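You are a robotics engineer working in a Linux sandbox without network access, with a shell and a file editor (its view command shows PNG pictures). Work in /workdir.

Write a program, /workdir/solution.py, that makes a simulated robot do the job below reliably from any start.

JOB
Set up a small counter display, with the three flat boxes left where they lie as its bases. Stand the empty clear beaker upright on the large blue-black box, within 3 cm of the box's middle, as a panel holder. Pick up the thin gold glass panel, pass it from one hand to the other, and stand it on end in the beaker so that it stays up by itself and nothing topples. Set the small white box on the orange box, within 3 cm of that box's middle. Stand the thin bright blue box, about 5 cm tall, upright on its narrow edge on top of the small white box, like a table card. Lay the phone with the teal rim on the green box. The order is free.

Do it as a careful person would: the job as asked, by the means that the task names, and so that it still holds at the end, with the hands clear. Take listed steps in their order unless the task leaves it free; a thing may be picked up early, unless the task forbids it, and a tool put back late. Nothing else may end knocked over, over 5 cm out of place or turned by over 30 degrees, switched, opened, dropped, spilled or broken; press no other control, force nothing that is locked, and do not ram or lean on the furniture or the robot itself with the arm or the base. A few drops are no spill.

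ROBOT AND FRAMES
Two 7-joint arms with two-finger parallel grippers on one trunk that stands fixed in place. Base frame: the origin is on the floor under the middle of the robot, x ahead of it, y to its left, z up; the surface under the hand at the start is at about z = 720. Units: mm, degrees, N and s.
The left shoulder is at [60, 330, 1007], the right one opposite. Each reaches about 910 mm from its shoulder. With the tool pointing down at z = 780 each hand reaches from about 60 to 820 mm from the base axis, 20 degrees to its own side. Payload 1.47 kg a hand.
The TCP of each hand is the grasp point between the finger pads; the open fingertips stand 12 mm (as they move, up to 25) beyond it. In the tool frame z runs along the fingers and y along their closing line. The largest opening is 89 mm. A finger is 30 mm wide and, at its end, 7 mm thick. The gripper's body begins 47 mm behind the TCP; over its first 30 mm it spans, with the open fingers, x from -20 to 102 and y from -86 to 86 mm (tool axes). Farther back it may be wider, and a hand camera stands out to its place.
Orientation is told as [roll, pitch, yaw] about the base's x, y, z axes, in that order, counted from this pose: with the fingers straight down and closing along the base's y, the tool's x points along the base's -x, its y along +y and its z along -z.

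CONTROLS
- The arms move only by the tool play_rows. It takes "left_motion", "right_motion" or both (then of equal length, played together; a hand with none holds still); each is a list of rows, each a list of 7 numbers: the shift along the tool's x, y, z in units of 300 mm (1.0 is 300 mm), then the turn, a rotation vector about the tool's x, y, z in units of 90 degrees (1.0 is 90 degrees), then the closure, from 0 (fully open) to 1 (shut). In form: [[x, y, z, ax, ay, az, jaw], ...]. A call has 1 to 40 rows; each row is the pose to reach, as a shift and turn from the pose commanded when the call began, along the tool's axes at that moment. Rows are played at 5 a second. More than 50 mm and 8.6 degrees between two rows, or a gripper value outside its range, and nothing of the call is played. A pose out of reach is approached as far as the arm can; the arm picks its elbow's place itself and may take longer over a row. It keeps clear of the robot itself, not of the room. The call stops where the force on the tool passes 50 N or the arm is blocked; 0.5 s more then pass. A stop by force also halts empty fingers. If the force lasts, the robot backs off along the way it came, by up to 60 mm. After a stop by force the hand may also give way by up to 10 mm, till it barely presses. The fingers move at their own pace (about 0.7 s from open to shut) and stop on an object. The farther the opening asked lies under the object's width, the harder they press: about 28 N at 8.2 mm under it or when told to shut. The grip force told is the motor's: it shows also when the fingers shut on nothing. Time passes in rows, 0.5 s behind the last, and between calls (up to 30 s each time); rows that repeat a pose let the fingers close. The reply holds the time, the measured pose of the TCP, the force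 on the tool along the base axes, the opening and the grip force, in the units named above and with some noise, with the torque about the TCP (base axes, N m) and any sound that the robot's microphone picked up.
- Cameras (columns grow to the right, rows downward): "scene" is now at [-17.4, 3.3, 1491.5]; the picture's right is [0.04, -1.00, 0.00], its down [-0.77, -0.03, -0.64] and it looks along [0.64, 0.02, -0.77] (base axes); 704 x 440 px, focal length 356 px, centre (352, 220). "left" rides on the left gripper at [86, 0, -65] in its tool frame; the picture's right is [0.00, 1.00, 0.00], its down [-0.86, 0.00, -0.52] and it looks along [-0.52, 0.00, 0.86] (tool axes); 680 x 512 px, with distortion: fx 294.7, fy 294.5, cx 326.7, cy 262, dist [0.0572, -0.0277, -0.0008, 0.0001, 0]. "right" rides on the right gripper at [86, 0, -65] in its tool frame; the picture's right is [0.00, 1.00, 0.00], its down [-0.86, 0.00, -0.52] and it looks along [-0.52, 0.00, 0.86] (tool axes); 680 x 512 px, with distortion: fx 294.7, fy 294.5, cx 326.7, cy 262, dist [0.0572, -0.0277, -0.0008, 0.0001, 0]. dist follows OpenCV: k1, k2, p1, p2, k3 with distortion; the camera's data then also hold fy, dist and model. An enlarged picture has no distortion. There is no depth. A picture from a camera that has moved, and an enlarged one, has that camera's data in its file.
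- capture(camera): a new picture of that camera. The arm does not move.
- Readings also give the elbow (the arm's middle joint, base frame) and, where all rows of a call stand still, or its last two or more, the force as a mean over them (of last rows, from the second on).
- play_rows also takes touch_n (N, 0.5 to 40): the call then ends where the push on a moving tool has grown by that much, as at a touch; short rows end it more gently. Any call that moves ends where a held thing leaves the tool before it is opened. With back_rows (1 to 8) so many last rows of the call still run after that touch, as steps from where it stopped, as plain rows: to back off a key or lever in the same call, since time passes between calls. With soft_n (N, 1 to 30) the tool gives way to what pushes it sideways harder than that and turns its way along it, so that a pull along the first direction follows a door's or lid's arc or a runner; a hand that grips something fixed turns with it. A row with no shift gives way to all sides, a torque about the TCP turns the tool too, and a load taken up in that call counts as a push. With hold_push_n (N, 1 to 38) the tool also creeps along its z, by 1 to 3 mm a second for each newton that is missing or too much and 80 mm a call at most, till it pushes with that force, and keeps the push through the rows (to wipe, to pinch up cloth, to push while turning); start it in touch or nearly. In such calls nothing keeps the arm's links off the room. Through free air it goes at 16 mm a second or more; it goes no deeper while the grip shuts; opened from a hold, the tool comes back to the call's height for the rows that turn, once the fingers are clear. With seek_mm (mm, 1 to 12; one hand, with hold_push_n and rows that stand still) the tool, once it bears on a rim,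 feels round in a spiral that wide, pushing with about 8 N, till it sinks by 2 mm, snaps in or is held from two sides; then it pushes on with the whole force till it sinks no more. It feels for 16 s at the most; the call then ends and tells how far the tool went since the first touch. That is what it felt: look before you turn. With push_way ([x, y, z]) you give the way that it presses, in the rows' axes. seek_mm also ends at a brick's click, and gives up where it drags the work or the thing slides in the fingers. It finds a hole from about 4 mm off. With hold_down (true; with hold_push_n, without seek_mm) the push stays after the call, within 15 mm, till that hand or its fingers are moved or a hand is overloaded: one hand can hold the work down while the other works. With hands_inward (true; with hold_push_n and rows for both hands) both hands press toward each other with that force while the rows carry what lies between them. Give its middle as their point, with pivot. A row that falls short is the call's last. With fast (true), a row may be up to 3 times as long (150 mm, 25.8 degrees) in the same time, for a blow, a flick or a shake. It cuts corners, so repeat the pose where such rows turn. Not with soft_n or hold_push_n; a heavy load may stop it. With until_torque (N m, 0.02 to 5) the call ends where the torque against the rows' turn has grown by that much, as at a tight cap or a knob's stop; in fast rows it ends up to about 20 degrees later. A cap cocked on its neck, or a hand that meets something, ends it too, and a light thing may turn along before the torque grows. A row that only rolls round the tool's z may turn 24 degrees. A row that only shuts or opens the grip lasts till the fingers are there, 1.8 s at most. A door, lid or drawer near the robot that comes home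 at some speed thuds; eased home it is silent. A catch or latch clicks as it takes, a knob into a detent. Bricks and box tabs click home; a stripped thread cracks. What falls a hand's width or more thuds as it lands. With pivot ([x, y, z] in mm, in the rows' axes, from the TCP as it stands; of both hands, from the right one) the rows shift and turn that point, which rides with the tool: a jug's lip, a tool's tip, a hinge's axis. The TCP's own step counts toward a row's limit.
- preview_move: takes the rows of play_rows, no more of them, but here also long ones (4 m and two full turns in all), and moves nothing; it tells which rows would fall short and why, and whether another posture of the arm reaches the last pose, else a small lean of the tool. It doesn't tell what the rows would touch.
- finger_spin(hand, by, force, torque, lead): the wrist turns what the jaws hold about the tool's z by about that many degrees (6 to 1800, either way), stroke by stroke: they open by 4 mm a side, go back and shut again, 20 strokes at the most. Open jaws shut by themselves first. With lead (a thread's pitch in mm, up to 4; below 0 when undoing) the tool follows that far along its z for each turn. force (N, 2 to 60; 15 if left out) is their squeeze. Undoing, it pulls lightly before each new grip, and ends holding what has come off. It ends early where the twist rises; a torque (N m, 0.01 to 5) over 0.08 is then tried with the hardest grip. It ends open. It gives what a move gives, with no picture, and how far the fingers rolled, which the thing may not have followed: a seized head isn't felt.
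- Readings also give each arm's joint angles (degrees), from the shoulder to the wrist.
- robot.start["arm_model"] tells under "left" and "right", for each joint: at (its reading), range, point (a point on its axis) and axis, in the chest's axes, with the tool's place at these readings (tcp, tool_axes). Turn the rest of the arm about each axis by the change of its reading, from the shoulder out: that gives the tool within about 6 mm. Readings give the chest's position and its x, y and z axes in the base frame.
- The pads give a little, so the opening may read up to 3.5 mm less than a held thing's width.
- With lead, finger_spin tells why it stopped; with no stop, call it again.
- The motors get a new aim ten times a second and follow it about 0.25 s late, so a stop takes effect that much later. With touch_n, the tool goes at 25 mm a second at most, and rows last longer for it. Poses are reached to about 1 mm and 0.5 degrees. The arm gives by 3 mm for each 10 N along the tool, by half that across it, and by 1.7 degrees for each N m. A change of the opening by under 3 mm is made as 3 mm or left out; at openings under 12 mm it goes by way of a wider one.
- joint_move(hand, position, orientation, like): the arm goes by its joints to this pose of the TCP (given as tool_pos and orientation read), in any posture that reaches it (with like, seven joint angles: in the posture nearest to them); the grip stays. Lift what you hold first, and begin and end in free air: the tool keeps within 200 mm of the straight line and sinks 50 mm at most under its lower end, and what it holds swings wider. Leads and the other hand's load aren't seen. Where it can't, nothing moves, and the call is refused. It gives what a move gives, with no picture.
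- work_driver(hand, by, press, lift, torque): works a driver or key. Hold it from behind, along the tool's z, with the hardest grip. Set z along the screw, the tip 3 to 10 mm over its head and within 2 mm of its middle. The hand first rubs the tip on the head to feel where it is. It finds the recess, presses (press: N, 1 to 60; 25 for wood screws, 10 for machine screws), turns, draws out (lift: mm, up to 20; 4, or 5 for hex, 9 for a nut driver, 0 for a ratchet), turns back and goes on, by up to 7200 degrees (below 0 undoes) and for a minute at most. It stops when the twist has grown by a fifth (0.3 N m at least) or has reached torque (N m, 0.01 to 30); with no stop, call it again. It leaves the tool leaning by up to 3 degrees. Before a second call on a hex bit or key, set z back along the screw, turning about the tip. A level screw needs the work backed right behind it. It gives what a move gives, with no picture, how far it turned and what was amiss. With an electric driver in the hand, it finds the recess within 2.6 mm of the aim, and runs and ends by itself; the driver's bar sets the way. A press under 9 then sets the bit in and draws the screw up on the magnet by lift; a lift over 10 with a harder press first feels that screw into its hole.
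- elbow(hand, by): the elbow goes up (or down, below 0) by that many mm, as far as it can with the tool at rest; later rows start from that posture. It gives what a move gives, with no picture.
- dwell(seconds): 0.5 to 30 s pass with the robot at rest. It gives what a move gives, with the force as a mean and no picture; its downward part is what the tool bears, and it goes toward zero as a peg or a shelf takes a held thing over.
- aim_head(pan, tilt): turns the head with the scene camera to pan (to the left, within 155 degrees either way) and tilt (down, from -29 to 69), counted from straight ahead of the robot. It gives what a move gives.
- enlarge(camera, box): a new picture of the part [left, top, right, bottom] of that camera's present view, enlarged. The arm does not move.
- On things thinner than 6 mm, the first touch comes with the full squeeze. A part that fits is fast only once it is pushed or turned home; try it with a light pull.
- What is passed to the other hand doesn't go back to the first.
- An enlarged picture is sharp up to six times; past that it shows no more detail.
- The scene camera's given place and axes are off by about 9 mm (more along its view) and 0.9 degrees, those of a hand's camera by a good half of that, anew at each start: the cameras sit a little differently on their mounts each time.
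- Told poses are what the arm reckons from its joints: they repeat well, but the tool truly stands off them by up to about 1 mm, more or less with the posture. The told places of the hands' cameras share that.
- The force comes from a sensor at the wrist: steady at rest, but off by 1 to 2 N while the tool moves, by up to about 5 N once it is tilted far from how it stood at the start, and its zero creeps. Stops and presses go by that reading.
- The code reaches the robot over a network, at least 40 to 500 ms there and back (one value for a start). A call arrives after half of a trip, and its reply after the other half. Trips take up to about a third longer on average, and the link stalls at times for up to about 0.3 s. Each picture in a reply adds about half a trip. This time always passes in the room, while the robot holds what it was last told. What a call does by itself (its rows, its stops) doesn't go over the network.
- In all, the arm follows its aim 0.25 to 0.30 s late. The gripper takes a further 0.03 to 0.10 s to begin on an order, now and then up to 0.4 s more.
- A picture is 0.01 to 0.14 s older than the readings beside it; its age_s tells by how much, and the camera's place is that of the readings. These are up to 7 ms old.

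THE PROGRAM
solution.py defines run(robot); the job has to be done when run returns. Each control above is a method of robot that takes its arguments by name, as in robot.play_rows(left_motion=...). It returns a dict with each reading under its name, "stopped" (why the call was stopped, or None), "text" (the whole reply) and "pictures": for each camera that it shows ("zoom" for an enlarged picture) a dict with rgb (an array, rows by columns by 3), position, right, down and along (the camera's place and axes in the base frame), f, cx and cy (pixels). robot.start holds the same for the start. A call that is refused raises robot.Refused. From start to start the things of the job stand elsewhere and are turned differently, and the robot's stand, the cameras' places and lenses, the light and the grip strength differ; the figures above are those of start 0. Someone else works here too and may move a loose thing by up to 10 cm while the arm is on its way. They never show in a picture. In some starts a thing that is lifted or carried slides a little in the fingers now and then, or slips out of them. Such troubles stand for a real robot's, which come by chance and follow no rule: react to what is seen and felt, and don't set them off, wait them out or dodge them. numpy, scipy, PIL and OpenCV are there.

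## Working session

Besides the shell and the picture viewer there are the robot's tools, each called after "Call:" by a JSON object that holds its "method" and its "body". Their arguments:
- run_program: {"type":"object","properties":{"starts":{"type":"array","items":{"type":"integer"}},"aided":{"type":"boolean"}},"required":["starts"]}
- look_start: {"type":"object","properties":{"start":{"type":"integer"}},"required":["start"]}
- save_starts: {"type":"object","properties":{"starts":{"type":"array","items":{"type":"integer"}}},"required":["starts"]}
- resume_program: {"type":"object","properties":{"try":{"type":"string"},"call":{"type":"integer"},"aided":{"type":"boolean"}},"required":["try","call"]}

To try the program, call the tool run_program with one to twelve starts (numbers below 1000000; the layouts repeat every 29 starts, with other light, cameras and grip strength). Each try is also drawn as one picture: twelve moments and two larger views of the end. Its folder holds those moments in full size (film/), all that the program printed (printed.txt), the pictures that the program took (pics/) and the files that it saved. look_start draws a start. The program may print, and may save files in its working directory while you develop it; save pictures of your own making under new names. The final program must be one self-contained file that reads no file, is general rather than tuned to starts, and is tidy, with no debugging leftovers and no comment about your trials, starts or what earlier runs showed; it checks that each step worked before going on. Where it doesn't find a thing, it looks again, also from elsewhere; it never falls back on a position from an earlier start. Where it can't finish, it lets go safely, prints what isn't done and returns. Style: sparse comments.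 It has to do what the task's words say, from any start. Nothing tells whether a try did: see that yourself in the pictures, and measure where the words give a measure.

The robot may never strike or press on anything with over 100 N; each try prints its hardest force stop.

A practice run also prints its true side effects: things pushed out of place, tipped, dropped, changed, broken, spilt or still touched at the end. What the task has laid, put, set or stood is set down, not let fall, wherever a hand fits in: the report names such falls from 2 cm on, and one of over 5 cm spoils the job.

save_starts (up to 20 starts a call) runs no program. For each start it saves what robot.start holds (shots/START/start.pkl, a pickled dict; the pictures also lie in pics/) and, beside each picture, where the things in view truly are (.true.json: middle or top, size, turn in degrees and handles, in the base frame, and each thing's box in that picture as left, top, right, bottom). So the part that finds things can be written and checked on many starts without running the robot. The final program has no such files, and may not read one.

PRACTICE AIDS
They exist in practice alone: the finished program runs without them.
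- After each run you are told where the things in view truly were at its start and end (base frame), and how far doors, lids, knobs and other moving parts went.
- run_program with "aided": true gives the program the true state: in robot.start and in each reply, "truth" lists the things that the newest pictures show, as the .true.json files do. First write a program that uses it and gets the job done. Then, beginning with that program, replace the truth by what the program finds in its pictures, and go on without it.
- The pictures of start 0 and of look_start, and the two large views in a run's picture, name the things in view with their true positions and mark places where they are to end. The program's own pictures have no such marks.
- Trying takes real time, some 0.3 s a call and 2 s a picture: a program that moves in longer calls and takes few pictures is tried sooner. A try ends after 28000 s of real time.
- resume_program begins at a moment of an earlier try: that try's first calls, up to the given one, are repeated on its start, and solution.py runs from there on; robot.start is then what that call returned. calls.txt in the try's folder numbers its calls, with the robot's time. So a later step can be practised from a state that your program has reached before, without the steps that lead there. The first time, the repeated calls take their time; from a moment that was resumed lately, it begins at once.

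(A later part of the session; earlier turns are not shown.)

```bash
cd /workdir; sed -n 420,540p src/f_job.py; cat src/e_eyes.py
```

```text
            if apart(place, panel.pose)[1] < 10:
                break
        goal = panel.pose @ hold
        taker.move([goal @ shift(z=-40)])
        if not taker.feel([goal], 5):
            taker.set_opening(panel.size[0] - SQUEEZE, 4)
        if not taker.holds():
            taker.set_opening(OPEN)
            taker.move([goal @ shift(z=-60)])
            raise Trouble("the other hand missed the panel")
        giver.load, taker.load, taker.in_hand = None, panel, inverse(hold)
        self.panel_arms, self.passed = [taker], True
        giver.set_opening(OPEN, 2)
        giver.move([giver.pose @ shift(z=-70)])
        self.park(giver)

    def way_in(self, arm, seat):
        """One corner of the panel dips in and runs against the wall, so that the other clears the rim."""
        beaker = self.things["beaker"]
        side = seat[:3, 0] * np.sign(seat[:3, 0] @ (arm.shoulder - beaker.centre))
        upright = shift(*(MOUTH - arm.load.size[0] / 2) * side + (beaker.height - SEAT - 9) * UP) @ seat
        tilted = about(beaker.centre + beaker.height / 2 * UP + MOUTH * side, turn(*13 * np.cross(UP, side))) @ upright
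        stages = ((tilted, -9, 18), (tilted, -9, 0), (tilted, 2.5, 0), (upright, 2.5, -2), (seat, 0, 65))
        return [shift(*over * side + up * UP) @ pose @ inverse(arm.in_hand) for pose, over, up in stages]

    def aim_panel(self, arm):
        """Hangs the panel over the beaker and measures both. Returns the pose in which it is to stand."""
        panel, beaker = arm.load, self.things["beaker"]
        for _ in range(3):
            cost, seat = self.seat(arm, arm.in_hand, self.space())
            if not np.isfinite(cost):
                raise Trouble("no way to bring the panel to the beaker")
            self.travel(arm, shift(z=115) @ seat @ inverse(arm.in_hand))
            views = [self.eyes.look(arm.side), self.eyes.close_up(panel.centre - 60 * UP, 450)]
            self.eyes.refit(arm, views)
            self.eyes.track(beaker, views)
            if panel.offset_from(beaker) < 6:
                break
        return shift(*beaker.centre[:2] - seat[:2, 3]) @ seat

    def stand_panel(self, arm):
        panel = arm.load
        for _ in range(4):
            seat = self.aim_panel(arm)
            start, *path = self.way_in(arm, seat)
            arm.move([start], 0.5)
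            if not arm.feel(path, 4):
                break
            arm.rise(45)
        else:
            raise Trouble("the panel does not clear the beaker's rim")
        for twist in (0, 2, -1, 1):
            pose = about(seat[:3, 3], turn(z=twist * PITCH / 4)) @ seat
            goal = pose @ inverse(arm.in_hand)
            path = [shift(z=8) @ arm.pose, shift(z=arm.pose[2, 3] + 8 - goal[2, 3]) @ goal] if twist else []
            if not (arm.feel(path + [shift(z=8) @ goal], 4) or arm.feel([shift(z=-30) @ goal], 1.2)):
                arm.rise(150)
                raise Trouble("the beaker is not under the panel")
            if arm.pose[2, 3] < goal[2, 3] + 18:
                break
        self.let_go(arm, panel.pose)
        if not self.eyes.track(panel, [self.eyes.look(arm.side), self.eyes.close_up(panel.centre, 450)]):
            raise Trouble("the panel did not stay where it was set")

    def advance(self):
        """Does the next piece of the job; tells whether there was one."""
        arm = next((arm for arm in self.arms.values() if arm.load), None)
        if not arm:
            step = self.next_step()
            if not step:
                return self.make_room()
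            self.pick_up(*step)
        elif arm.load.name == "panel" and np.isfinite(self.panel_cost(arm, arm.in_hand, self.space())):
            (self.stand_panel if self.passed else self.pass_panel)(arm)
        else:
            self.set_down(arm)
        return True

    def give_up(self):
        """Lays down what a hand still holds."""
        self.stand_back()
        for arm in self.arms.values():
            if arm.load:
                cost, pose = self.spots_on_table(arm.load).best(arm, arm.in_hand, arm.gap)
                if np.isfinite(cost):
                    self.travel(arm, shift(z=40) @ pose @ inverse(arm.in_hand))
                    self.lower(arm, pose @ inverse(arm.in_hand))
                    self.let_go(arm, pose)
            self.park(arm)

    def attempt(self, action):
        try:
            return action()
        except (Trouble, self.robot.Refused) as trouble:
            print("Setback:", trouble)

    def round(self):
        """Looks the table over and does what is left; tells whether nothing was."""
        self.stand_back()
        self.review() if self.things else self.survey()
        return not sum(1 for _ in takewhile(lambda _: self.advance(), range(24)))

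    def run(self):
        if not any(self.attempt(self.round) for _ in range(10)):
            self.attempt(self.give_up)
        for name, base in GOALS.items():
            if not self.done(name):
                print(f"Not done: the {name} is not in its place at the {base}.")
            elif name in self.unseen:
                print(f"Not confirmed: the {name} was set down but is not seen there.")


def run(robot):
    Job(robot).run()
# ---------------------------------------------------------------- finding things

LEVELS = TABLE + np.array([0, 8, 16, 28, 40, 55, 70, 90, 110, 135, 160, 190, 220, 260])
REACHABLE = np.hypot(MAP_X, MAP_Y) < 980
FLAT = np.eye(4)
NUDGES = ((16, 0), (-16, 0), (0, 16), (0, -16))


def template(shape, yaw, hollow):
    """A filter that answers to this flat shape, or to its border alone, against its surroundings."""
    size = int(abs(shape).max() * 1.5 / CELL) + 5
    inside = np.zeros((2 * size + 1,) * 2, np.uint8)
    outline = (shape @ turn(z=yaw)[:2, :2].T / CELL + size)[:, ::-1]
    cv2.fillConvexPoly(inside, cv2.convexHull(np.round(outline * 16).astype(np.int32)), 1, shift=4)
    ring = cv2.dilate(inside, disc(3 if hollow else 4)) - cv2.dilate(inside, disc(0 if hollow else 1))
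    inside -= hollow * cv2.erode(inside, disc(3))
    return (inside / inside.sum() - ring / ring.sum()).astype(np.float32)


class Eyes:
    def __init__(self, robot, arms):
        self.robot, self.arms, self.things = robot, arms, {}
        self.mounts = {camera: np.zeros(6) for camera in ("scene", *arms)}
        self.free = np.zeros((len(LEVELS), *GRID), bool)
        self.clutter, self.bare, self.edge, self.scene = np.zeros(GRID), np.ones(GRID, np.uint8), CORNER[0], None

    def look(self, camera, box=None):
        reply = self.robot.capture(camera=camera) if box is None else self.robot.enlarge(camera=camera, box=box)
        hands = [solid for arm in self.arms.values() for solid in arm.solids()]
        return View(next(iter(reply["pictures"].values())), self.mounts[camera], hands,
                    [thing.solid() for thing in self.things.values()])

    def close_up(self, point, span):
        """The scene camera's enlarged view of a stretch of that many mm around a point."""
        self.scene = self.scene or self.look("scene")
        (pixel,), (depth,) = self.scene.project(np.array([point], float))
        limit = np.array(self.scene.valid.shape[::-1])
        size = limit * np.clip(span * self.scene.K[0, 0] / depth / limit[0], 1 / 6, 1)
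        corner = np.clip(pixel - size / 2, 0, limit - size)
        return self.look("scene", [int(v) for v in (*corner, *corner + size)])

    def overview(self):
        return [self.close_up((580, y, TABLE), 850) for y in (230, -230)]

    def unblocked(self, view, thing):
        """The pixels in which nothing known stands before the thing."""
        return view.clear([other.solid() for other in self.things.values()
                           if other.name not in (thing.name, "beaker") and other.centre[2] > thing.top])

    def fit(self, things, views, radii, freedom=SLIDING, mounts=()):
        """Draws the things' outlines onto the views' edges. Returns the share of them that is seen there."""
        pairs = [(view, thing, self.unblocked(view, thing)) for view in views for thing in things if view.shows(thing.solid())]
        moved = np.zeros(len(things) * len(freedom))
        for radius in radii:
            sightings = [Sighting(view, thing, radius, clear) for view, thing, clear in pairs if view.shows(thing.solid())]
            adjust(sightings, things, freedom, moved, mounts, max(radius / 4, 0.6))
        visible = sum(s.visible.sum() for s in sightings)
        return sum(s.matched() for s in sightings) / max([visible, 1] + [0.4 * len(s.visible) for s in sightings])

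    def guesses(self, name, views, rests=(FLAT,), floors=((TABLE, True),)):
        """Poses at which the views, laid over each other in level planes, have the thing's colour and size."""
        found = []
        for rest, (floor, area) in product(rests, floors):
            model = Thing(name, rest)
            model.pose = shift(z=floor + model.height / 2) @ rest
            shape = apply(model.pose, model.visible_corners())
            tube = name == "beaker" and model.upright
            tall = model.upright and model.height > 40
            levels = np.linspace(floor + model.height / 8, model.top, 4) if tall else [shape[:, 2].mean()]
            total, weight = np.zeros(GRID, np.float32), np.full(GRID, 0.3 * len(levels), np.float32)
            for view in views:
                clear = self.unblocked(view, model)
                total += sum(view.on_plane(cv2.blur((view.look(name) - 0.5) * clear, (3, 3)), z) for z in levels)
                weight += sum(view.on_plane(clear, z) for z in levels)
            yaws = [0] if tube else range(-84, 96, 12)
            scores = np.array([cv2.filter2D(total / weight, -1, template(shape[:, :2], yaw, name == "beaker")) for yaw in yaws])
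            best = scores.max(0) * (area & REACHABLE) * (1 + cv2.dilate(self.bare, disc(4))) / 2
            for i, j in np.argwhere((best == cv2.dilate(best, np.ones((11, 11)))) & (best > (0.06 if tube else 0.12))):
                pose = shift(MAP_X[i, j], MAP_Y[i, j]) @ turn(z=yaws[scores[:, i, j].argmax()]) @ model.pose
                found.append((best[i, j], pose))
        return sorted(found, key=lambda guess: -guess[0])[:8 * len(rests)]

    def find(self, name, views, rests=(FLAT,), floors=((TABLE, True),), freedoms=(SLIDING,)):
        """Looks for the thing, also where it was last known. Notes its pose and tells whether it was found."""
        known = self.things.get(name)
        guesses = self.guesses(name, views, rests, floors)
        guesses += [(likeness, shift(*nudge) @ pose) for likeness, pose in guesses[:2] for nudge in NUDGES]
        if name == "white box":
            guesses += [(likeness, about(pose[:3, 3], turn(z=90)) @ pose) for likeness, pose in guesses[:4]]
        ranked = []
        for (likeness, pose), freedom in product(guesses + ([(1.1, known.pose)] if known else []), freedoms):
            thing = Thing(name, pose)
            unmoved = known is not None and pose is known.pose
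            share = self.fit([thing], views, (8, 5, 3) if unmoved else (14, 6, 3), freedom)
            share -= 0.15 * (not unmoved and self.clutter[cells(thing.centre)] > 0)
            if share > (0.5 if unmoved else 0.68) - 0.1 * (name == "beaker"):
                ranked.append((share + likeness / 3 - 0.06 * (freedom is FREE), thing))
        if ranked:
            best = max(ranked, key=lambda pair: pair[0])[1]
            self.things.setdefault(name, best).pose = best.pose
        return bool(ranked)

    def track(self, thing, views):
        """Looks for the thing, resting as it did, within the distance that someone may have moved it."""
        near = np.hypot(MAP_X - thing.centre[0], MAP_Y - thing.centre[1]) < 130
        return self.find(thing.name, views, [shift(*-thing.centre) @ thing.pose], [(thing.foot, near)])

    def seek(self, name, views):
        """Looks for a thing that may have fallen anywhere and onto any side, or leans on something."""
        held = [arm.load for arm in self.arms.values()]
        floors = [(TABLE, True)] + [(t.top, footprint(t, 8)) for t in self.things.values()
                                    if t.name not in (name, "beaker", "panel", "blue box") and t not in held]
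        rests = [FLAT, turn(x=90), turn(y=90)][:{"white box": 3, "blue box": 3, "beaker": 2}.get(name, 1)]
        return self.find(name, views, rests, floors, (SLIDING, FREE))

    def refit(self, arm, views):
        """Measures how the load lies in the hand, where it may slide and swing between the pads."""
        tool, axes, best = arm.pose, arm.pose[:3, :3].T, (0.5, arm.load.pose)
        for swing, sunk in product((0, -8, 8, -16, 16, -26, 26, -38, 38, -52, 52), (0, 10)):
            thing = Thing(arm.load.name, shift(z=-sunk) @ tool @ turn(y=swing) @ arm.in_hand)
            freedom = np.block([[axes, 0 * axes], [np.radians(np.cross(axes, thing.centre - tool[:3, 3])), axes]])
            share = self.fit([thing], views, (12, 7, 3, 3), freedom * np.c_[[4, 0.5, 4, 2, 4, 2]])
            best = max(best, (share - abs(swing) / 400, thing.pose), key=lambda pair: pair[0])
        arm.load.pose, arm.in_hand = best[1], inverse(tool) @ best[1]

    def take_stock(self, views):
        """Finds all things and, from them, the cameras' true places. Returns the names of those not found."""
        def calibrate(radii):
            boxes = [thing for name, thing in self.things.items() if name.endswith("box")]
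            self.fit(boxes, views, radii, mounts=list(self.mounts.values()))

        self.things.clear()
        for name in (*BASES, "blue box"):
            for _, pose in self.guesses(name, views)[:1]:
                self.things[name] = Thing(name, pose)
        calibrate((22, 10, 4))
        self.things.clear()
        if self.find("panel", views, floors=[(z, True) for z in TABLE + np.arange(0, 130, 20)], freedoms=(LEVEL,)):
            (x, y, _), height = self.things["panel"].centre, max(self.things["panel"].foot - TABLE, 0)
            self.things["stand"] = Thing("stand", shift(x, y, TABLE + height / 2), (*SIZES["stand"][:2], height))
        for name in (*BASES, "blue box", "white box", "phone", "beaker"):
            self.find(name, views)
        calibrate((4, 3))
        return [name for name in (*BASES, *GOALS) if name not in self.things]

    def carve(self, views):
        """Maps the clutter: wherever wood or a known thing's top is seen, the space before it is free."""
        things = self.things.values()
        for view in views:
            clear = view.clear()
            wood = (cv2.medianBlur(view.look("wood"), 5) > 0.5) & ~view.cover([thing.solid() for thing in things], 2)
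            for free, z in zip(self.free, LEVELS):
                seen = wood | view.cover([thing.solid() for thing in things if thing.top < z], 2)
                free |= view.on_plane(seen * clear, z) > 0.9
        for thing in things:
            self.free[0] |= footprint(thing, 8) & (thing.foot < TABLE + 5)
        self.bare = cv2.morphologyEx(self.free[0].astype(np.uint8), cv2.MORPH_CLOSE, disc(2))
        self.edge = np.percentile(MAP_X[self.bare[:, abs(MAP_Y[0]) < 350].argmax(0), 0], 70) + CELL
        table = np.zeros(GRID, np.uint8)
        cv2.fillConvexPoly(table, cv2.convexHull(cv2.findNonZero(cv2.erode(self.bare, disc(3)))), 1)
        heights = np.where(self.free.any(0), LEVELS[self.free.argmax(0)], LEVELS[-1]) * ~self.free[0] * table
        self.clutter = cv2.morphologyEx(heights.astype(np.float32), cv2.MORPH_OPEN, np.ones((3, 3)))
```

```bash
cd /workdir; cat src/d_view.py; cat src/z_dev.py
```

```text
# ---------------------------------------------------------------- pictures

WOOD = np.array([198, 175, 115], np.float32)


def ramp(x, a, b):
    return np.clip((x - a) / (b - a), 0, 1)


def band(x, a, b, soft):
    return ramp(x, a - soft, a) * ramp(x, b + soft, b)


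def dimmed_wood(r, b, g):
    """Clear glass shows as wood that is darker than the wood around it."""
    wood = LOOKS["wood"](r, b, g)
    total, weight = (cv2.blur(cv2.blur(image, (111, 111)), (111, 111)) for image in (wood * (r + g), wood))
    return 0.4 * (1 - wood) * ramp(g, -1, -0.7) + wood * ramp(total / (weight + 1e-3) - r - g, -0.04, 0.12)


# How much a pixel looks like a thing, from log(red / green), log(blue / green) and log(green / wood's green).
LOOKS = {
    "wood": lambda r, b, g: band(r, 0.03, 0.22, 0.04) * band(b, -0.7, -0.24, 0.08) * ramp(g, -1.0, -0.7),
    "dark box": lambda r, b, g: ramp(g, -0.3, -0.7) * band(b, -0.2, 0.4, 0.15) * band(r, -0.25, 0.12, 0.1),
    "orange box": lambda r, b, g: ramp(r, 0.22, 0.36) * ramp(b + 0.8 * r, 0.1, -0.1),
    "green box": lambda r, b, g: ramp(r, -0.05, -0.25) * ramp(b - 0.5 * r, 0.05, -0.08),
    "blue box": lambda r, b, g: ramp(b, 0.3, 0.7) * ramp(r, -0.6, -0.35),
    "white box": lambda r, b, g: band(b, -0.06, 0.14, 0.16) * band(r, -0.08, 0.08, 0.08) * ramp(g, -0.5, -0.15),
    "teal": lambda r, b, g: ramp(r, -0.08, -0.22) * band(b - 0.2 * r, -0.2, 0.1, 0.1),
    "phone": lambda r, b, g: np.maximum(ramp(g, -0.2, -0.7) * ramp(b, -0.35, -0.2), LOOKS["teal"](r, b, g)),
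    "panel": lambda r, b, g: band(b, -0.29, -0.15, 0.1) * band(r, 0.05, 0.17, 0.04) * ramp(g, -0.9, -0.6),
    "beaker": dimmed_wood,
}


def sample(image, pixels):
    pixels = pixels.astype(np.float32)
    return cv2.remap(image, pixels[..., 0], pixels[..., 1], cv2.INTER_LINEAR)


class View:
    """A picture, white-balanced on the wood. The mount, shared per camera, corrects its told place."""

    def __init__(self, picture, mount, hands, things):
        self.told, self.mount = frame(picture["position"], picture["along"], picture["right"]), mount
        self.K = np.array([[picture["f"], 0, picture["cx"] - 0.5],
                           [0, picture.get("fy", picture["f"]), picture["cy"] - 0.5], [0, 0, 1]])
        rgb, valid = picture["rgb"].astype(np.float32), np.ones(picture["rgb"].shape[:2], np.float32)
        if picture.get("dist") is not None:
            rgb, valid = (cv2.undistort(image, self.K, np.array(picture["dist"], float)) for image in (rgb, valid))
        self.rgb, self.valid = cv2.GaussianBlur(rgb, (0, 0), 0.6) + 3, valid > 0.99
        r, b, g = self.tones()
        wood = (r > 0) & (r < 0.3) & (b < -0.25) & (b > -0.8) & (g > -1) & ~self.cover(things)
        if wood.mean() > 0.03:
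            self.rgb *= WOOD / np.median(self.rgb[wood], 0)
        self.hands, self.looks = hands, {}

    def tones(self):
        red, green, blue = cv2.split(np.log(self.rgb))
        return red - green, blue - green, green - np.log(WOOD[1])

    def look(self, name):
        if name not in self.looks:
            printed = self.look("white box") / 2 if name in BASES else 0
            self.looks[name] = np.maximum(LOOKS[name](*self.tones()), printed).astype(np.float32)
        return self.looks[name]

    @property
    def pose(self):
        return self.told @ shift(*self.mount[:3]) @ turn(*self.mount[3:])

    def project(self, points):
        local = apply(inverse(self.pose), points) @ self.K.T
        return local[..., :2] / np.maximum(local[..., 2:], 5), local[..., 2]

    def shows(self, points):
        pixels, depth = self.project(points)
        return depth.min() > 15 and (pixels.max(0) > 0).all() and (pixels.min(0) < self.valid.shape[::-1]).all()

    def cover(self, solids, margin=0):
        """The pixels that these convex solids cover."""
        mask = np.zeros(self.valid.shape, np.uint8)
        for points in solids:
            pixels, depth = self.project(points)
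            if depth.max() > 10:
                outline = cv2.convexHull(np.round(pixels[depth > 10].clip(-2e4, 2e4)).astype(np.int32))
                cv2.fillConvexPoly(mask, outline, 1)
                if margin:
                    cv2.polylines(mask, [outline], True, 1, 2 * margin)
        return mask > 0

    def clear(self, solids=()):
        return (self.valid & ~self.cover(self.hands, 6) & ~self.cover(solids, 2)).astype(np.float32)

    def shows_wood(self, thing):
        """Whether bare table is seen where the thing should hide it."""
        inside = cv2.erode(self.cover([apply(thing.pose, thing.visible_corners())]).astype(np.float32), disc(8)) * self.clear()
        return np.sum(inside * self.look("wood")) > 0.06 * (inside.sum() + 200)

    def shows_print(self, thing, end):
        """Whether the face at this end of the thing's z bears a line of print."""
        x, y = np.meshgrid(np.arange(-4, 4, 0.5), np.arange(6 - thing.size[1] / 2, thing.size[1] / 2 - 6, 0.5))
        face = sample(self.rgb, self.project(apply(thing.pose, np.dstack([x, y, 0 * x + end * thing.size[2] / 2])))[0])
        ink = face[..., :2].mean(2) / face.max(2).mean()
        return np.std(cv2.blur(ink, (5, 3)) - cv2.blur(ink, (5, 15))) > 0.012

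    def on_plane(self, image, z):
        """The image as it falls on the map's cells at a height."""
        H = self.K @ inverse(self.pose)[:3] @ [[0, CELL, CORNER[0]], [CELL, 0, CORNER[1]], [0, 0, z], [0, 0, 1]]
        ahead = H[2, 0] * np.arange(GRID[1]) + H[2, 1] * np.arange(GRID[0])[:, None] + H[2, 2] > 20
        return cv2.warpPerspective(image, H, GRID[::-1], flags=cv2.INTER_LINEAR | cv2.WARP_INVERSE_MAP) * ahead


class Sighting:
    """Where a thing's outline is found in a view, within a radius (mm) of where it is expected."""
    INNER, OUTER = np.s_[:, 2:-14], np.s_[:, 14:-2]

    def __init__(self, view, thing, radius, clear):
        self.view, self.thing = view, thing
        self.points, self.normals = self.outline()
        pixels, depth = view.project(apply(thing.pose, self.points))
        zoom = view.K[0, 0] / depth.mean()
        pitch = 0.5 * max(1, zoom * (1.1 if thing.name == "beaker" else 0.6))
        count = int(max(radius * zoom / pitch, 8))
        steps = np.arange(-count - 8, count + 9) * pitch
        strip = pixels[:, None] + steps[:, None] * self.normals[:, None]
        contrast, response, visible = (self.glass_edges if thing.name == "beaker" else self.edges)(strip)
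        clear = sample(clear, strip) > 0.99
        visible, steps = visible & clear[self.INNER] & clear[self.OUTER], steps[8:-8]
        best = np.argmax(response * visible * (1 - 0.5 * (steps / steps[-1]) ** 2), 1)
        rows = np.arange(len(best))
        near = np.clip(best[:, None] + np.arange(-3, 4), 0, len(steps) - 1)
        peak = contrast[rows[:, None], near] ** 4 + 1e-9
        self.targets = pixels + (np.sum(steps[near] * peak, 1) / peak.sum(1))[:, None] * self.normals
        self.visible, self.tolerance = visible[:, count], 1 + 0.8 * zoom
        self.weights = ramp((response * visible)[rows, best], 3, 10) * self.visible

    def outline(self):
        """Evenly spread points of the thing on its silhouette, with their outward normals in the picture."""
        corners = self.thing.visible_corners()
        pixels = self.view.project(apply(self.thing.pose, corners))[0]
        ring = cv2.convexHull(pixels.astype(np.float32), returnPoints=False).ravel()
        sides = pixels[np.roll(ring, -1)] - pixels[ring]
        marks = np.concatenate([[0], np.cumsum(norm(sides))])
        at = np.linspace(0, marks[-1], int(np.clip(marks[-1] / 4, 24, 120)), endpoint=False) + 1e-3
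        k = np.clip(np.searchsorted(marks, at) - 1, 0, len(ring) - 1)
        t = ((at - marks[k]) / (marks[k + 1] - marks[k]))[:, None]
        return corners[ring[k]] * (1 - t) + corners[np.roll(ring, -1)[k]] * t, unit(sides[k][:, ::-1] * [1, -1])

    def edges(self, strip):
        colour = sample(self.view.rgb, strip) * ([1.4, 0.4, 0.4] if self.thing.name == "phone" else 1)
        contrast = norm(cv2.blur(colour[:, 10:-6] - colour[:, 6:-10], (1, 3)))
        like = cv2.blur(sample(self.view.look(self.thing.name), strip), (5, 3))
        return contrast, contrast * np.maximum(0.15 + like[self.INNER] - like[self.OUTER], 0), True

    def glass_edges(self, strip):
        """Glass darkens the wood behind it and hazes the dark box; its foot has no sharp edge."""
        red = sample(self.view.rgb, strip)[..., 0]
        wood, dark = (cv2.erode(sample(self.view.look(name), strip), np.ones((1, 11)))[:, 8:-8] > level
                      for name, level in (("wood", 0.2), ("dark box", 0.6)))
        step = np.clip(red[:, 10:-6] - red[:, 6:-10], -25, 25) * (1.0 * wood - 1.5 * dark)
        contrast = 1.2 * np.maximum(cv2.blur(step, (1, 7)), 0)
        return contrast, contrast, (wood | dark) & (self.points[:, 2:] > BEAKER_PROFILE[0][1] + 1)

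    def misfit(self):
        return dot(self.view.project(apply(self.thing.pose, self.points))[0] - self.targets, self.normals)

    def matched(self):
        """How many points of the outline lie on an edge of the right colour."""
        matched = self.weights * (abs(self.misfit()) < self.tolerance)
        if self.thing.name != "phone":
            return matched.sum()
        rim = sample(self.view.look("teal"), self.targets[:, None] - np.arange(4)[:, None] * self.normals[:, None])
        return matched.sum() * (0.3 + 0.7 * ramp(matched @ rim.max(1) / (matched.sum() + 1), 0.03, 0.25))

    def slopes(self):
        """How the misfit grows as the thing (base axes) and the camera (own axes) shift and turn."""
        pose, world = self.view.pose, apply(self.thing.pose, self.points)
        local = apply(inverse(pose), world)
        slope = np.c_[self.normals, -dot(self.normals, local[:, :2]) / local[:, 2]] * self.view.K[0, 0] / local[:, 2:]
        outer = slope @ pose[:3, :3].T
        twist = np.cross(world - self.thing.centre, outer)
        if self.thing.name in ROUND:
            twist = across(twist, self.thing.pose[:3, 2])
        return np.c_[outer, np.radians(twist)], -np.c_[slope, np.radians(np.cross(local, slope))]


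# Rows are the ways in which a thing may differ from its expected pose, each by its likely amount.
FREE = 10 * np.eye(6)
SLIDING, LEVEL = FREE[[0, 1, 5]], FREE[[0, 1, 2, 5]]
MOUNT_ERROR = np.array([6, 6, 8, 0.7, 0.7, 0.7])


def adjust(sightings, things, freedom, moved, mounts, scale):
    """Moves the things, within their freedom, and the mounts so that the outlines meet their targets."""
    count = len(freedom)
    stiffness = np.concatenate([np.ones(len(moved))] + [MOUNT_ERROR ** -2] * len(mounts))
    for _ in range(4):
        H, pull = np.diag(stiffness), -stiffness * np.concatenate([moved, *mounts])
        for s in sightings:
            misfit, (of_thing, of_camera) = s.misfit(), s.slopes()
            J = np.hstack([of_thing @ freedom.T * (thing is s.thing) for thing in things] +
                          [of_camera * (mount is s.view.mount) for mount in mounts])
            weights = s.weights / (1 + (misfit / scale / s.tolerance) ** 2) / s.tolerance ** 2
            H, pull = H + J.T * weights @ J, pull - J.T * weights @ misfit
        step = np.linalg.solve(H, pull)
        moved += step[:len(moved)]
        for thing, v in zip(things, step[:len(moved)].reshape(-1, count) @ freedom):
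            thing.pose = shift(*v[:3]) @ about(thing.centre, turn(*v[3:])) @ thing.pose
        for mount, v in zip(mounts, step[len(moved):].reshape(-1, 6)):
            mount += v




# ================================================================ development logging only
import pickle, time, traceback
DBG = open('dbg.txt', 'w')
LOG = []
JOB = []
def print(*a):
    DBG.write((f"[{JOB[0].readings['t']:.0f}] " if JOB else '') + ' '.join(map(str, a)) + '\n'); DBG.flush()
TRUE = {"screen box": "dark box", "back cover box": "orange box", "battery box": "green box", "wipes box": "white box",
        "blue flux box": "blue box", "teal phone": "phone", "gold glass back": "panel", "clear water beaker": "beaker"}
TRUTH = {}
STACK = []
def note_truth(truth):
    for t in truth or []:
        key = (t.get("centre"), t.get("yaw"), t.get("tilt"))
        name = TRUE.get(t["name"], t["name"])
        if name in TRUTH and TRUTH[name] != key and (np.abs(np.subtract(TRUTH[name][0], key[0])).max() > 1.5 or TRUTH[name][1:] != key[1:]):
            print("      truth", name, key, t.get("foot_top_z"))
        TRUTH[name] = key
def show(thing):
    tilt = np.degrees(np.arccos(min(abs(thing.pose[2, 2]), 1)))
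    out = f"{thing.name} {thing.centre.round(1).tolist()} yaw {heading(thing.pose[:3, 0]):.0f} tilt {tilt:.0f}"
    return out + (f" ERR {(thing.centre - TRUTH[thing.name][0]).round(1).tolist()}" if thing.name in TRUTH else "")
def state(arm):
    span, roll, bend = arm.posture(arm.pose)
    return (f"{arm.side} {arm.read('tool_pos')} {arm.read('orientation')} gap {arm.gap} grip {arm.read('gripper_force')} F {arm.read('contact_force')} "
            f"span {span:.0f} J {np.round(arm.read('joint angles')).astype(int).tolist()} {(arm.readings['stopped'] or '')[:70]}")
class Spy:
    def __init__(self, robot):
        self.robot, self.start, self.Refused, self.count = robot, robot.start, robot.Refused, 0
    def __getattr__(self, name):
        def call(**k):
            self.count += 1
            reply = getattr(self.robot, name)(**k)
            if name in ("capture", "enlarge"):
                picture = dict(list(reply["pictures"].values())[0]); picture["rgb"] = cv2.imencode(".png", picture["rgb"])[1]
                job = JOB[0]
                LOG.append(dict(camera=k["camera"], tag="/".join(STACK), picture=picture, truth=reply.get("truth"), box=k.get("box"), call=self.count,
                                readings={k: v for k, v in job.readings.items() if k not in ("pictures", "text", "truth")},
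                                things={n: (t.pose.copy(), t.size.copy()) for n, t in job.things.items()},
                                mounts={n: m.copy() for n, m in job.eyes.mounts.items()},
                                loads={s: (a.load.name, a.in_hand) for s, a in job.arms.items() if a.load}))
                note_truth(reply.get("truth"))
            elif name != "play_rows":
                print("   ", name, k.get("hand", ""), reply.get("stopped") or "")
            for line in (reply.get("text") or "").splitlines():
                if "sound" in line.lower() or "heard" in line.lower(): print("    SOUND", line[:150])
            return reply
        return call
def traced(cls, name, before=None, after=None):
    inner = getattr(cls, name)
    def outer(self, *a, **k):
        STACK.append(name); t0 = time.process_time()
        if before and before(self, *a, **k) != '' or name in ('survey', 'review', 'sweep'): print(" " * len(STACK) + f"> {name} (call {JOB[0].robot.count} pic {len(LOG)})", before(self, *a, **k))
        try:
            result = inner(self, *a, **k)
            if after: print(" " * len(STACK) + f"< {name}", after(self, result, *a, **k), f"cpu {time.process_time() - t0:.1f}" * (time.process_time() - t0 > 1.5))
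            return result
        except Trouble as trouble:
            if not hasattr(trouble, "told"):
                trouble.told = True
                for arm in JOB[0].arms.values(): print("    !!", state(arm))
            raise
        finally:
            STACK.pop()
    setattr(cls, name, outer)
for _n in ("survey", "review", "sweep", "give_up"): traced(Job, _n, lambda s, *a: "", lambda s, r, *a: s.unseen)
for _n in ("set_down", "pass_panel", "stand_panel"): traced(Job, _n, lambda s, arm: arm.load.name + " " + arm.side)
traced(Job, "pick_up", lambda s, t, arm, g: f"{t.name} {arm.side} own {g.cost:.1f} lean {np.degrees(np.arccos(-g.pose[2, 2])):.0f}")
traced(Job, "plan", None, lambda s, r, t: f"{t.name} cost {r[0]:.1f} {r[1].side if r[1] else None}")
traced(Job, "find_top", lambda s, t: show(t) + f" z {t.pose[:3, 2].round(2)}", lambda s, r, t: f"z {t.pose[:3, 2].round(2)}")
traced(Job, "way_out", None, lambda s, r, t: f"{t.name} {r and (r[0].side, r[1], (r[2][-1] @ inverse(r[2][0]) @ t.pose)[:3, 3].round(), apart(r[2][0], r[2][-1]))}")
traced(Arm, "rise", lambda s, *a: state(s) if "make_room" in STACK else "")
traced(Job, "make_room")
traced(Job, "gauge", None, lambda s, r, arm: f"widest {s.widest % PITCH:.1f}")
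traced(Job, "lower", None, lambda s, r, arm, goal: f"{r} above goal {arm.pose[2, 3] - goal[2, 3]:.1f}")
traced(Job, "aim_panel", None, lambda s, r, arm: f"seat {r[:3, 3].round(1)}")
traced(Job, "let_go", lambda s, arm, pose: show(arm.load))
traced(Job, "travel", None, lambda s, r, arm, goal: state(arm))
traced(Arm, "feel", None, lambda s, r, *a: f"{r} {state(s)}")
traced(Arm, "set_opening", None, lambda s, r, *a: f"{s.side} {s.opening:.0f} gap {s.gap} grip {s.read('gripper_force')} F {s.read('contact_force')}")
traced(Eyes, "take_stock", None, lambda s, r, v: "\n      ".join([str(r)] + [show(t) for t in s.things.values()] + [str({k: m.round(1).tolist() for k, m in s.mounts.items()})]))
traced(Eyes, "track", None, lambda s, r, t, v: f"{r} {show(t)} share {getattr(s, 'share', None)}")
traced(Eyes, "seek", None, lambda s, r, n, v: f"{r} {show(s.things[n]) if n in s.things else n}")
traced(Eyes, "refit", None, lambda s, r, arm, v: f"{show(arm.load)} share {getattr(s, 'share', None)} in hand {arm.in_hand[:3, 3].round(1)} {Rotation.from_matrix(arm.in_hand[:3, :3]).as_euler('xyz', degrees=True).round(1)}")
_fit = Eyes.fit
def fit(self, things, *a, **k):
    share = _fit(self, things, *a, **k)
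    self.share = (getattr(self, "share", []) if STACK[-1:] != ["refit"] else [])[-3:] + [round(float(share), 2)]
    return share
Eyes.fit = fit
def run(robot):
    job = Job(Spy(robot)); JOB[:] = [job]
    note_truth(robot.start.get("truth"))
    try:
        dev_run(job)
    except Exception:
        print(traceback.format_exc())
    finally:
        print("END", job.robot.count, "calls")
        pickle.dump(LOG, open("log.pkl", "wb"))
def dev_run(job):
    job.run()
```

```bash
cd /workdir; cat t_top2.py; echo ------; cat fake.py; echo -----; cat t_top.py; echo ----; cat mkinject.py
```

```text
from t_top import *
import fake
# panel on the table: argv1 = none / right / left (hand that holds the right to touch it), passed flag
mode=sys.argv[1]
for n in map(int,sys.argv[2:]):
    ch=toppled('panel',np.eye(4),np.random.default_rng(n))
    def change(things):
        ch(things)
    _run=Job.run
    def run_(s):
        if mode=='before': s.panel_arms=[s.arms['right']]
        if mode=='after': s.panel_arms,s.passed=[s.arms['left']],True
        _run(s)
    Job.run=run_; dry(n,change); Job.run=_run
------
"""Kinematic dry run with true poses: python3 fake.py [-v] starts..."""
import pickle,json,glob,sys,time,builtins
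import numpy as np
src=''.join(open(f'src/{f}.py').read() for f in ('a_geom','b_arm','c_plan','d_view','e_eyes','f_job'))
exec(src)
TRUE = {"screen box": "dark box", "back cover box": "orange box", "battery box": "green box", "wipes box": "white box",
        "blue flux box": "blue box", "teal phone": "phone", "gold glass back": "panel", "clear water beaker": "beaker"}
class Fake:
    class Refused(Exception): pass
    def __init__(s,n):
        s.start=pickle.load(open(f'shots/{n}/start.pkl','rb')); s.d={}
        for f in glob.glob(f'shots/{n}/pics/*.true.json'):
            for t in json.load(open(f))['things']: s.d[t['name']]=t
        s.st=dict(s.start); s.arms={h:Arm(None,s.st,h) for h in ('left','right')}
    def aim_head(s,**k): return {}
    elbow=joint_move=aim_head
    def play_rows(s,left_motion=None,right_motion=None,touch_n=None,hold_push_n=None):
        h='left' if left_motion else 'right'; rows=left_motion or right_motion; a=s.arms[h]; T0=a.pose; prev=T0
        assert len(rows)<=40
        s.st['stopped']=None; load=s.job.arms[h].load
        for r in rows:
            T=T0@shift(*np.array(r[:3])*300)@turn(*np.array(r[3:6])*90); d,an=apart(prev,T); assert d<=50 and an<=8.6,(d,an); prev=T
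            sp,roll,bend=a.posture(T)
            if sp>640 or abs(roll)>172 or bend<12: OUT.append("!" + "srb"[0 if sp>640 else 1 if abs(roll)>172 else 2]) if not (OUT and OUT[-1][:1]=="!") else None
            if touch_n and load and s.floor is not None and T[2,3]<s.floor: s.st['stopped']='as much as was asked'; break
        if touch_n==3: s.st['stopped']='as much as was asked'; T=shift(z=5)@T
        if hold_push_n: OUT.append(f'| drag {h[0]} {T0[:2,3].round()}>{T[:2,3].round()}')
        s.st[h+'_tool_pos']=T[:3,3].round(1).tolist(); s.st[h+'_orientation']=Rotation.from_matrix((T@DOWN)[:3,:3]).as_euler('xyz',degrees=True).round(1).tolist()
        s.st[h+'_joint angles']=[-a.sign*heading(T[:3,3]-a.shoulder)]+[0]*5+[round(float(roll))]; s.st[h+'_finger_gap']=round(min(88.7,(1-r[6])*88.7+9),1); s.st[h+'_gripper_force']=20
        s.st['t']+=len(rows)*.2+.6
        return dict(s.st)
class Blank:
    def shows_wood(s,*a): return False
    def shows_print(s,t,end): return end>0
def take_stock(E,views):
    for k,t in E.robot.d.items():
        if k in TRUE:
            name=TRUE[k]; p=shift(*t['centre'])@turn(z=t['yaw']-(90 if name=='panel' else 0)); p[2,3]=816 if name=='panel' else 720+SIZES[name][2]/2
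            E.things[name]=Thing(name,p)
    c=E.things['panel'].centre; E.things['stand']=Thing('stand',shift(c[0],c[1],767.5),(74,74,95))
    E.clutter[cells(np.array([c[0] + 110, 0]))[0]:, cells(np.array([0, c[1] + 440]))[1]:] = 880
    E.bare=(MAP_X>c[0]-400)&(MAP_X<c[0])
    E.edge=c[0]-380; E.bare=(MAP_X>c[0]-384)&(MAP_X<c[0])
    E.robot.change(E.things)
    return []
Eyes.take_stock=take_stock; Eyes.look=lambda *a:Blank(); Eyes.close_up=lambda *a:None; Eyes.carve=Eyes.refit=lambda *a:None; Eyes.track=lambda *a:True
def wrap(name,before):
    inner=getattr(Job,name)
    def outer(s,*a): before(s,*a); return inner(s,*a)
    setattr(Job,name,outer)
def floor(s,z): s.robot.floor=z
wrap('lower',lambda s,arm,goal:floor(s,goal[2,3]))
wrap('way_in',lambda s,arm,seat:floor(s,(seat@inverse(arm.in_hand))[2,3]))
wrap('let_go',lambda s,arm,pose:OUT.append(f"-> {pose[:3,3].round().astype(int).tolist()}"*bool(abs(pose[2,3]-720-Thing(arm.load.name,pose).height/2)<1)))
wrap('pick_up',lambda s,t,arm,g:OUT.append(f"| {t.name[:5]} {arm.side[0]} {s.costs[t.name]:.1f} ({g.cost:.1f})"))
_plan=Job.plan
def plan(s,t):
    r=_plan(s,t); s.costs[t.name]=r[0]
    if r[0]>EASY and t is s.things[t.name]: OUT.append(f"[{t.name[:5]} {r[0]:.0f}]")
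    return r
Job.plan=plan
def dry(n,change=lambda things:None):
    global OUT
    t=time.time(); OUT=[]; f=Fake(n); f.floor=None; f.change=change; f.job=Job(f); f.job.costs={}; f.job.run(); print(n,*OUT,f"t {f.st['t']:.0f} cpu {time.time()-t:.0f}",flush=True)
if __name__=='__main__':
    cv2.setNumThreads(1)
    for n in map(int,sys.argv[1:]): dry(n)
-----
from fake import *
import fake
cv2.setNumThreads(1)
def toppled(name,rest,rng,spot=None):
    def change(things):
        t=things[name]; goal=things[GOALS[name] if name!='blue box' else 'orange box'] if name!='panel' else things['dark box']; others=[o for o in things.values() if o is not t]
        for _ in range(200):
            xy=t.centre[:2]+rng.uniform(0,.8)*(goal.centre[:2]-t.centre[:2])+rng.normal(0,30,2)
            n=Thing(name,turn(z=rng.uniform(0,360))@rest); n.pose=shift(*xy,TABLE+n.height/2)@n.pose
            if not any((footprint(n,4)&footprint(o)).any() for o in others): break
        t.pose=n.pose; print('  at',xy.round(),end=' ')
    return change
if __name__=='__main__':
    name,rest=sys.argv[1],eval(sys.argv[2])
    for n in map(int,sys.argv[3:]): dry(n,toppled(name,rest,np.random.default_rng(n)))
----
import pickle,sys
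S=eval(sys.argv[1])
keys={tuple(round(v) for v in pickle.load(open(f'shots/{n}/start.pkl','rb'))['left_tool_pos']):s for n,s in S.items()}
open('extra.py','w').write('SCEN='+repr(keys)+'''
def dev_run(job):
    here=np.array(job.readings["left_tool_pos"])
    scen=[s for k,s in SCEN.items() if norm(here-k)<3]
    print("scenario",scen)
    if scen:
        name,passed,mode,value,height=scen[0]; inner=Job.travel; state=[]
        def travel(self,arm,goal):
            if arm.load and arm.load.name==name and (name!="panel" or self.passed==passed) and not state:
                state.append(1)
                if mode=="route":
                    space=self.space(); legs=min((self.lowest_route(arm,goal,b,space) for b in BOWS),key=lambda l:self.hazard(arm,l[1],space))
                    path=np.vstack(legs)[1:]; k=max(int(len(path)*value),1)
                    arm.move(path[:k]); print("DROP",show(arm.load)); arm.opening=OPEN; arm.move(path[k:k+5] if len(path)>k else path[-1:])
                elif mode=="offset":
                    inner(self,arm,shift(*value,height)@goal); print("DROP",show(arm.load)); arm.set_opening(OPEN)
                elif mode=="axis":
                    P=goal@arm.in_hand; d=P[:3,:3]@np.array([*value,0.0])
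                    if d[0]*d[0]>d[1]*d[1] and d[0]<0 or d[1]*d[1]>=d[0]*d[0] and d[1]<0: d=-d
                    inner(self,arm,shift(*d+[0,0,height])@goal); print("DROP",show(arm.load)); arm.set_opening(OPEN)
                else:
                    sp=self.spots_on_table(arm.load); p=sp.poses[np.argmin(sp.costs)][:3,3]
                    Ts=[shift(p[0],p[1],TABLE+height)@turn(z=a)@turn(*s*value*arm.pose[:3,0])@shift(*-arm.load.centre)@arm.pose for a in range(-90,91,30) for s in (1,-1)]
                    Ts=np.array(Ts); T=Ts[np.argmin(arm.strain(Ts)+self.space().hand_cost(arm,Ts,OPEN)-arm.posture(Ts)[2]/50)]
                    inner(self,arm,T); print("DROP",show(arm.load)); arm.set_opening(OPEN)
                arm.opening=0.0; arm.readings[arm.side+"_gripper_force"]=0
                raise Trouble("injected drop")
            return inner(self,arm,goal)
        Job.travel=travel
    job.run()
''')
```

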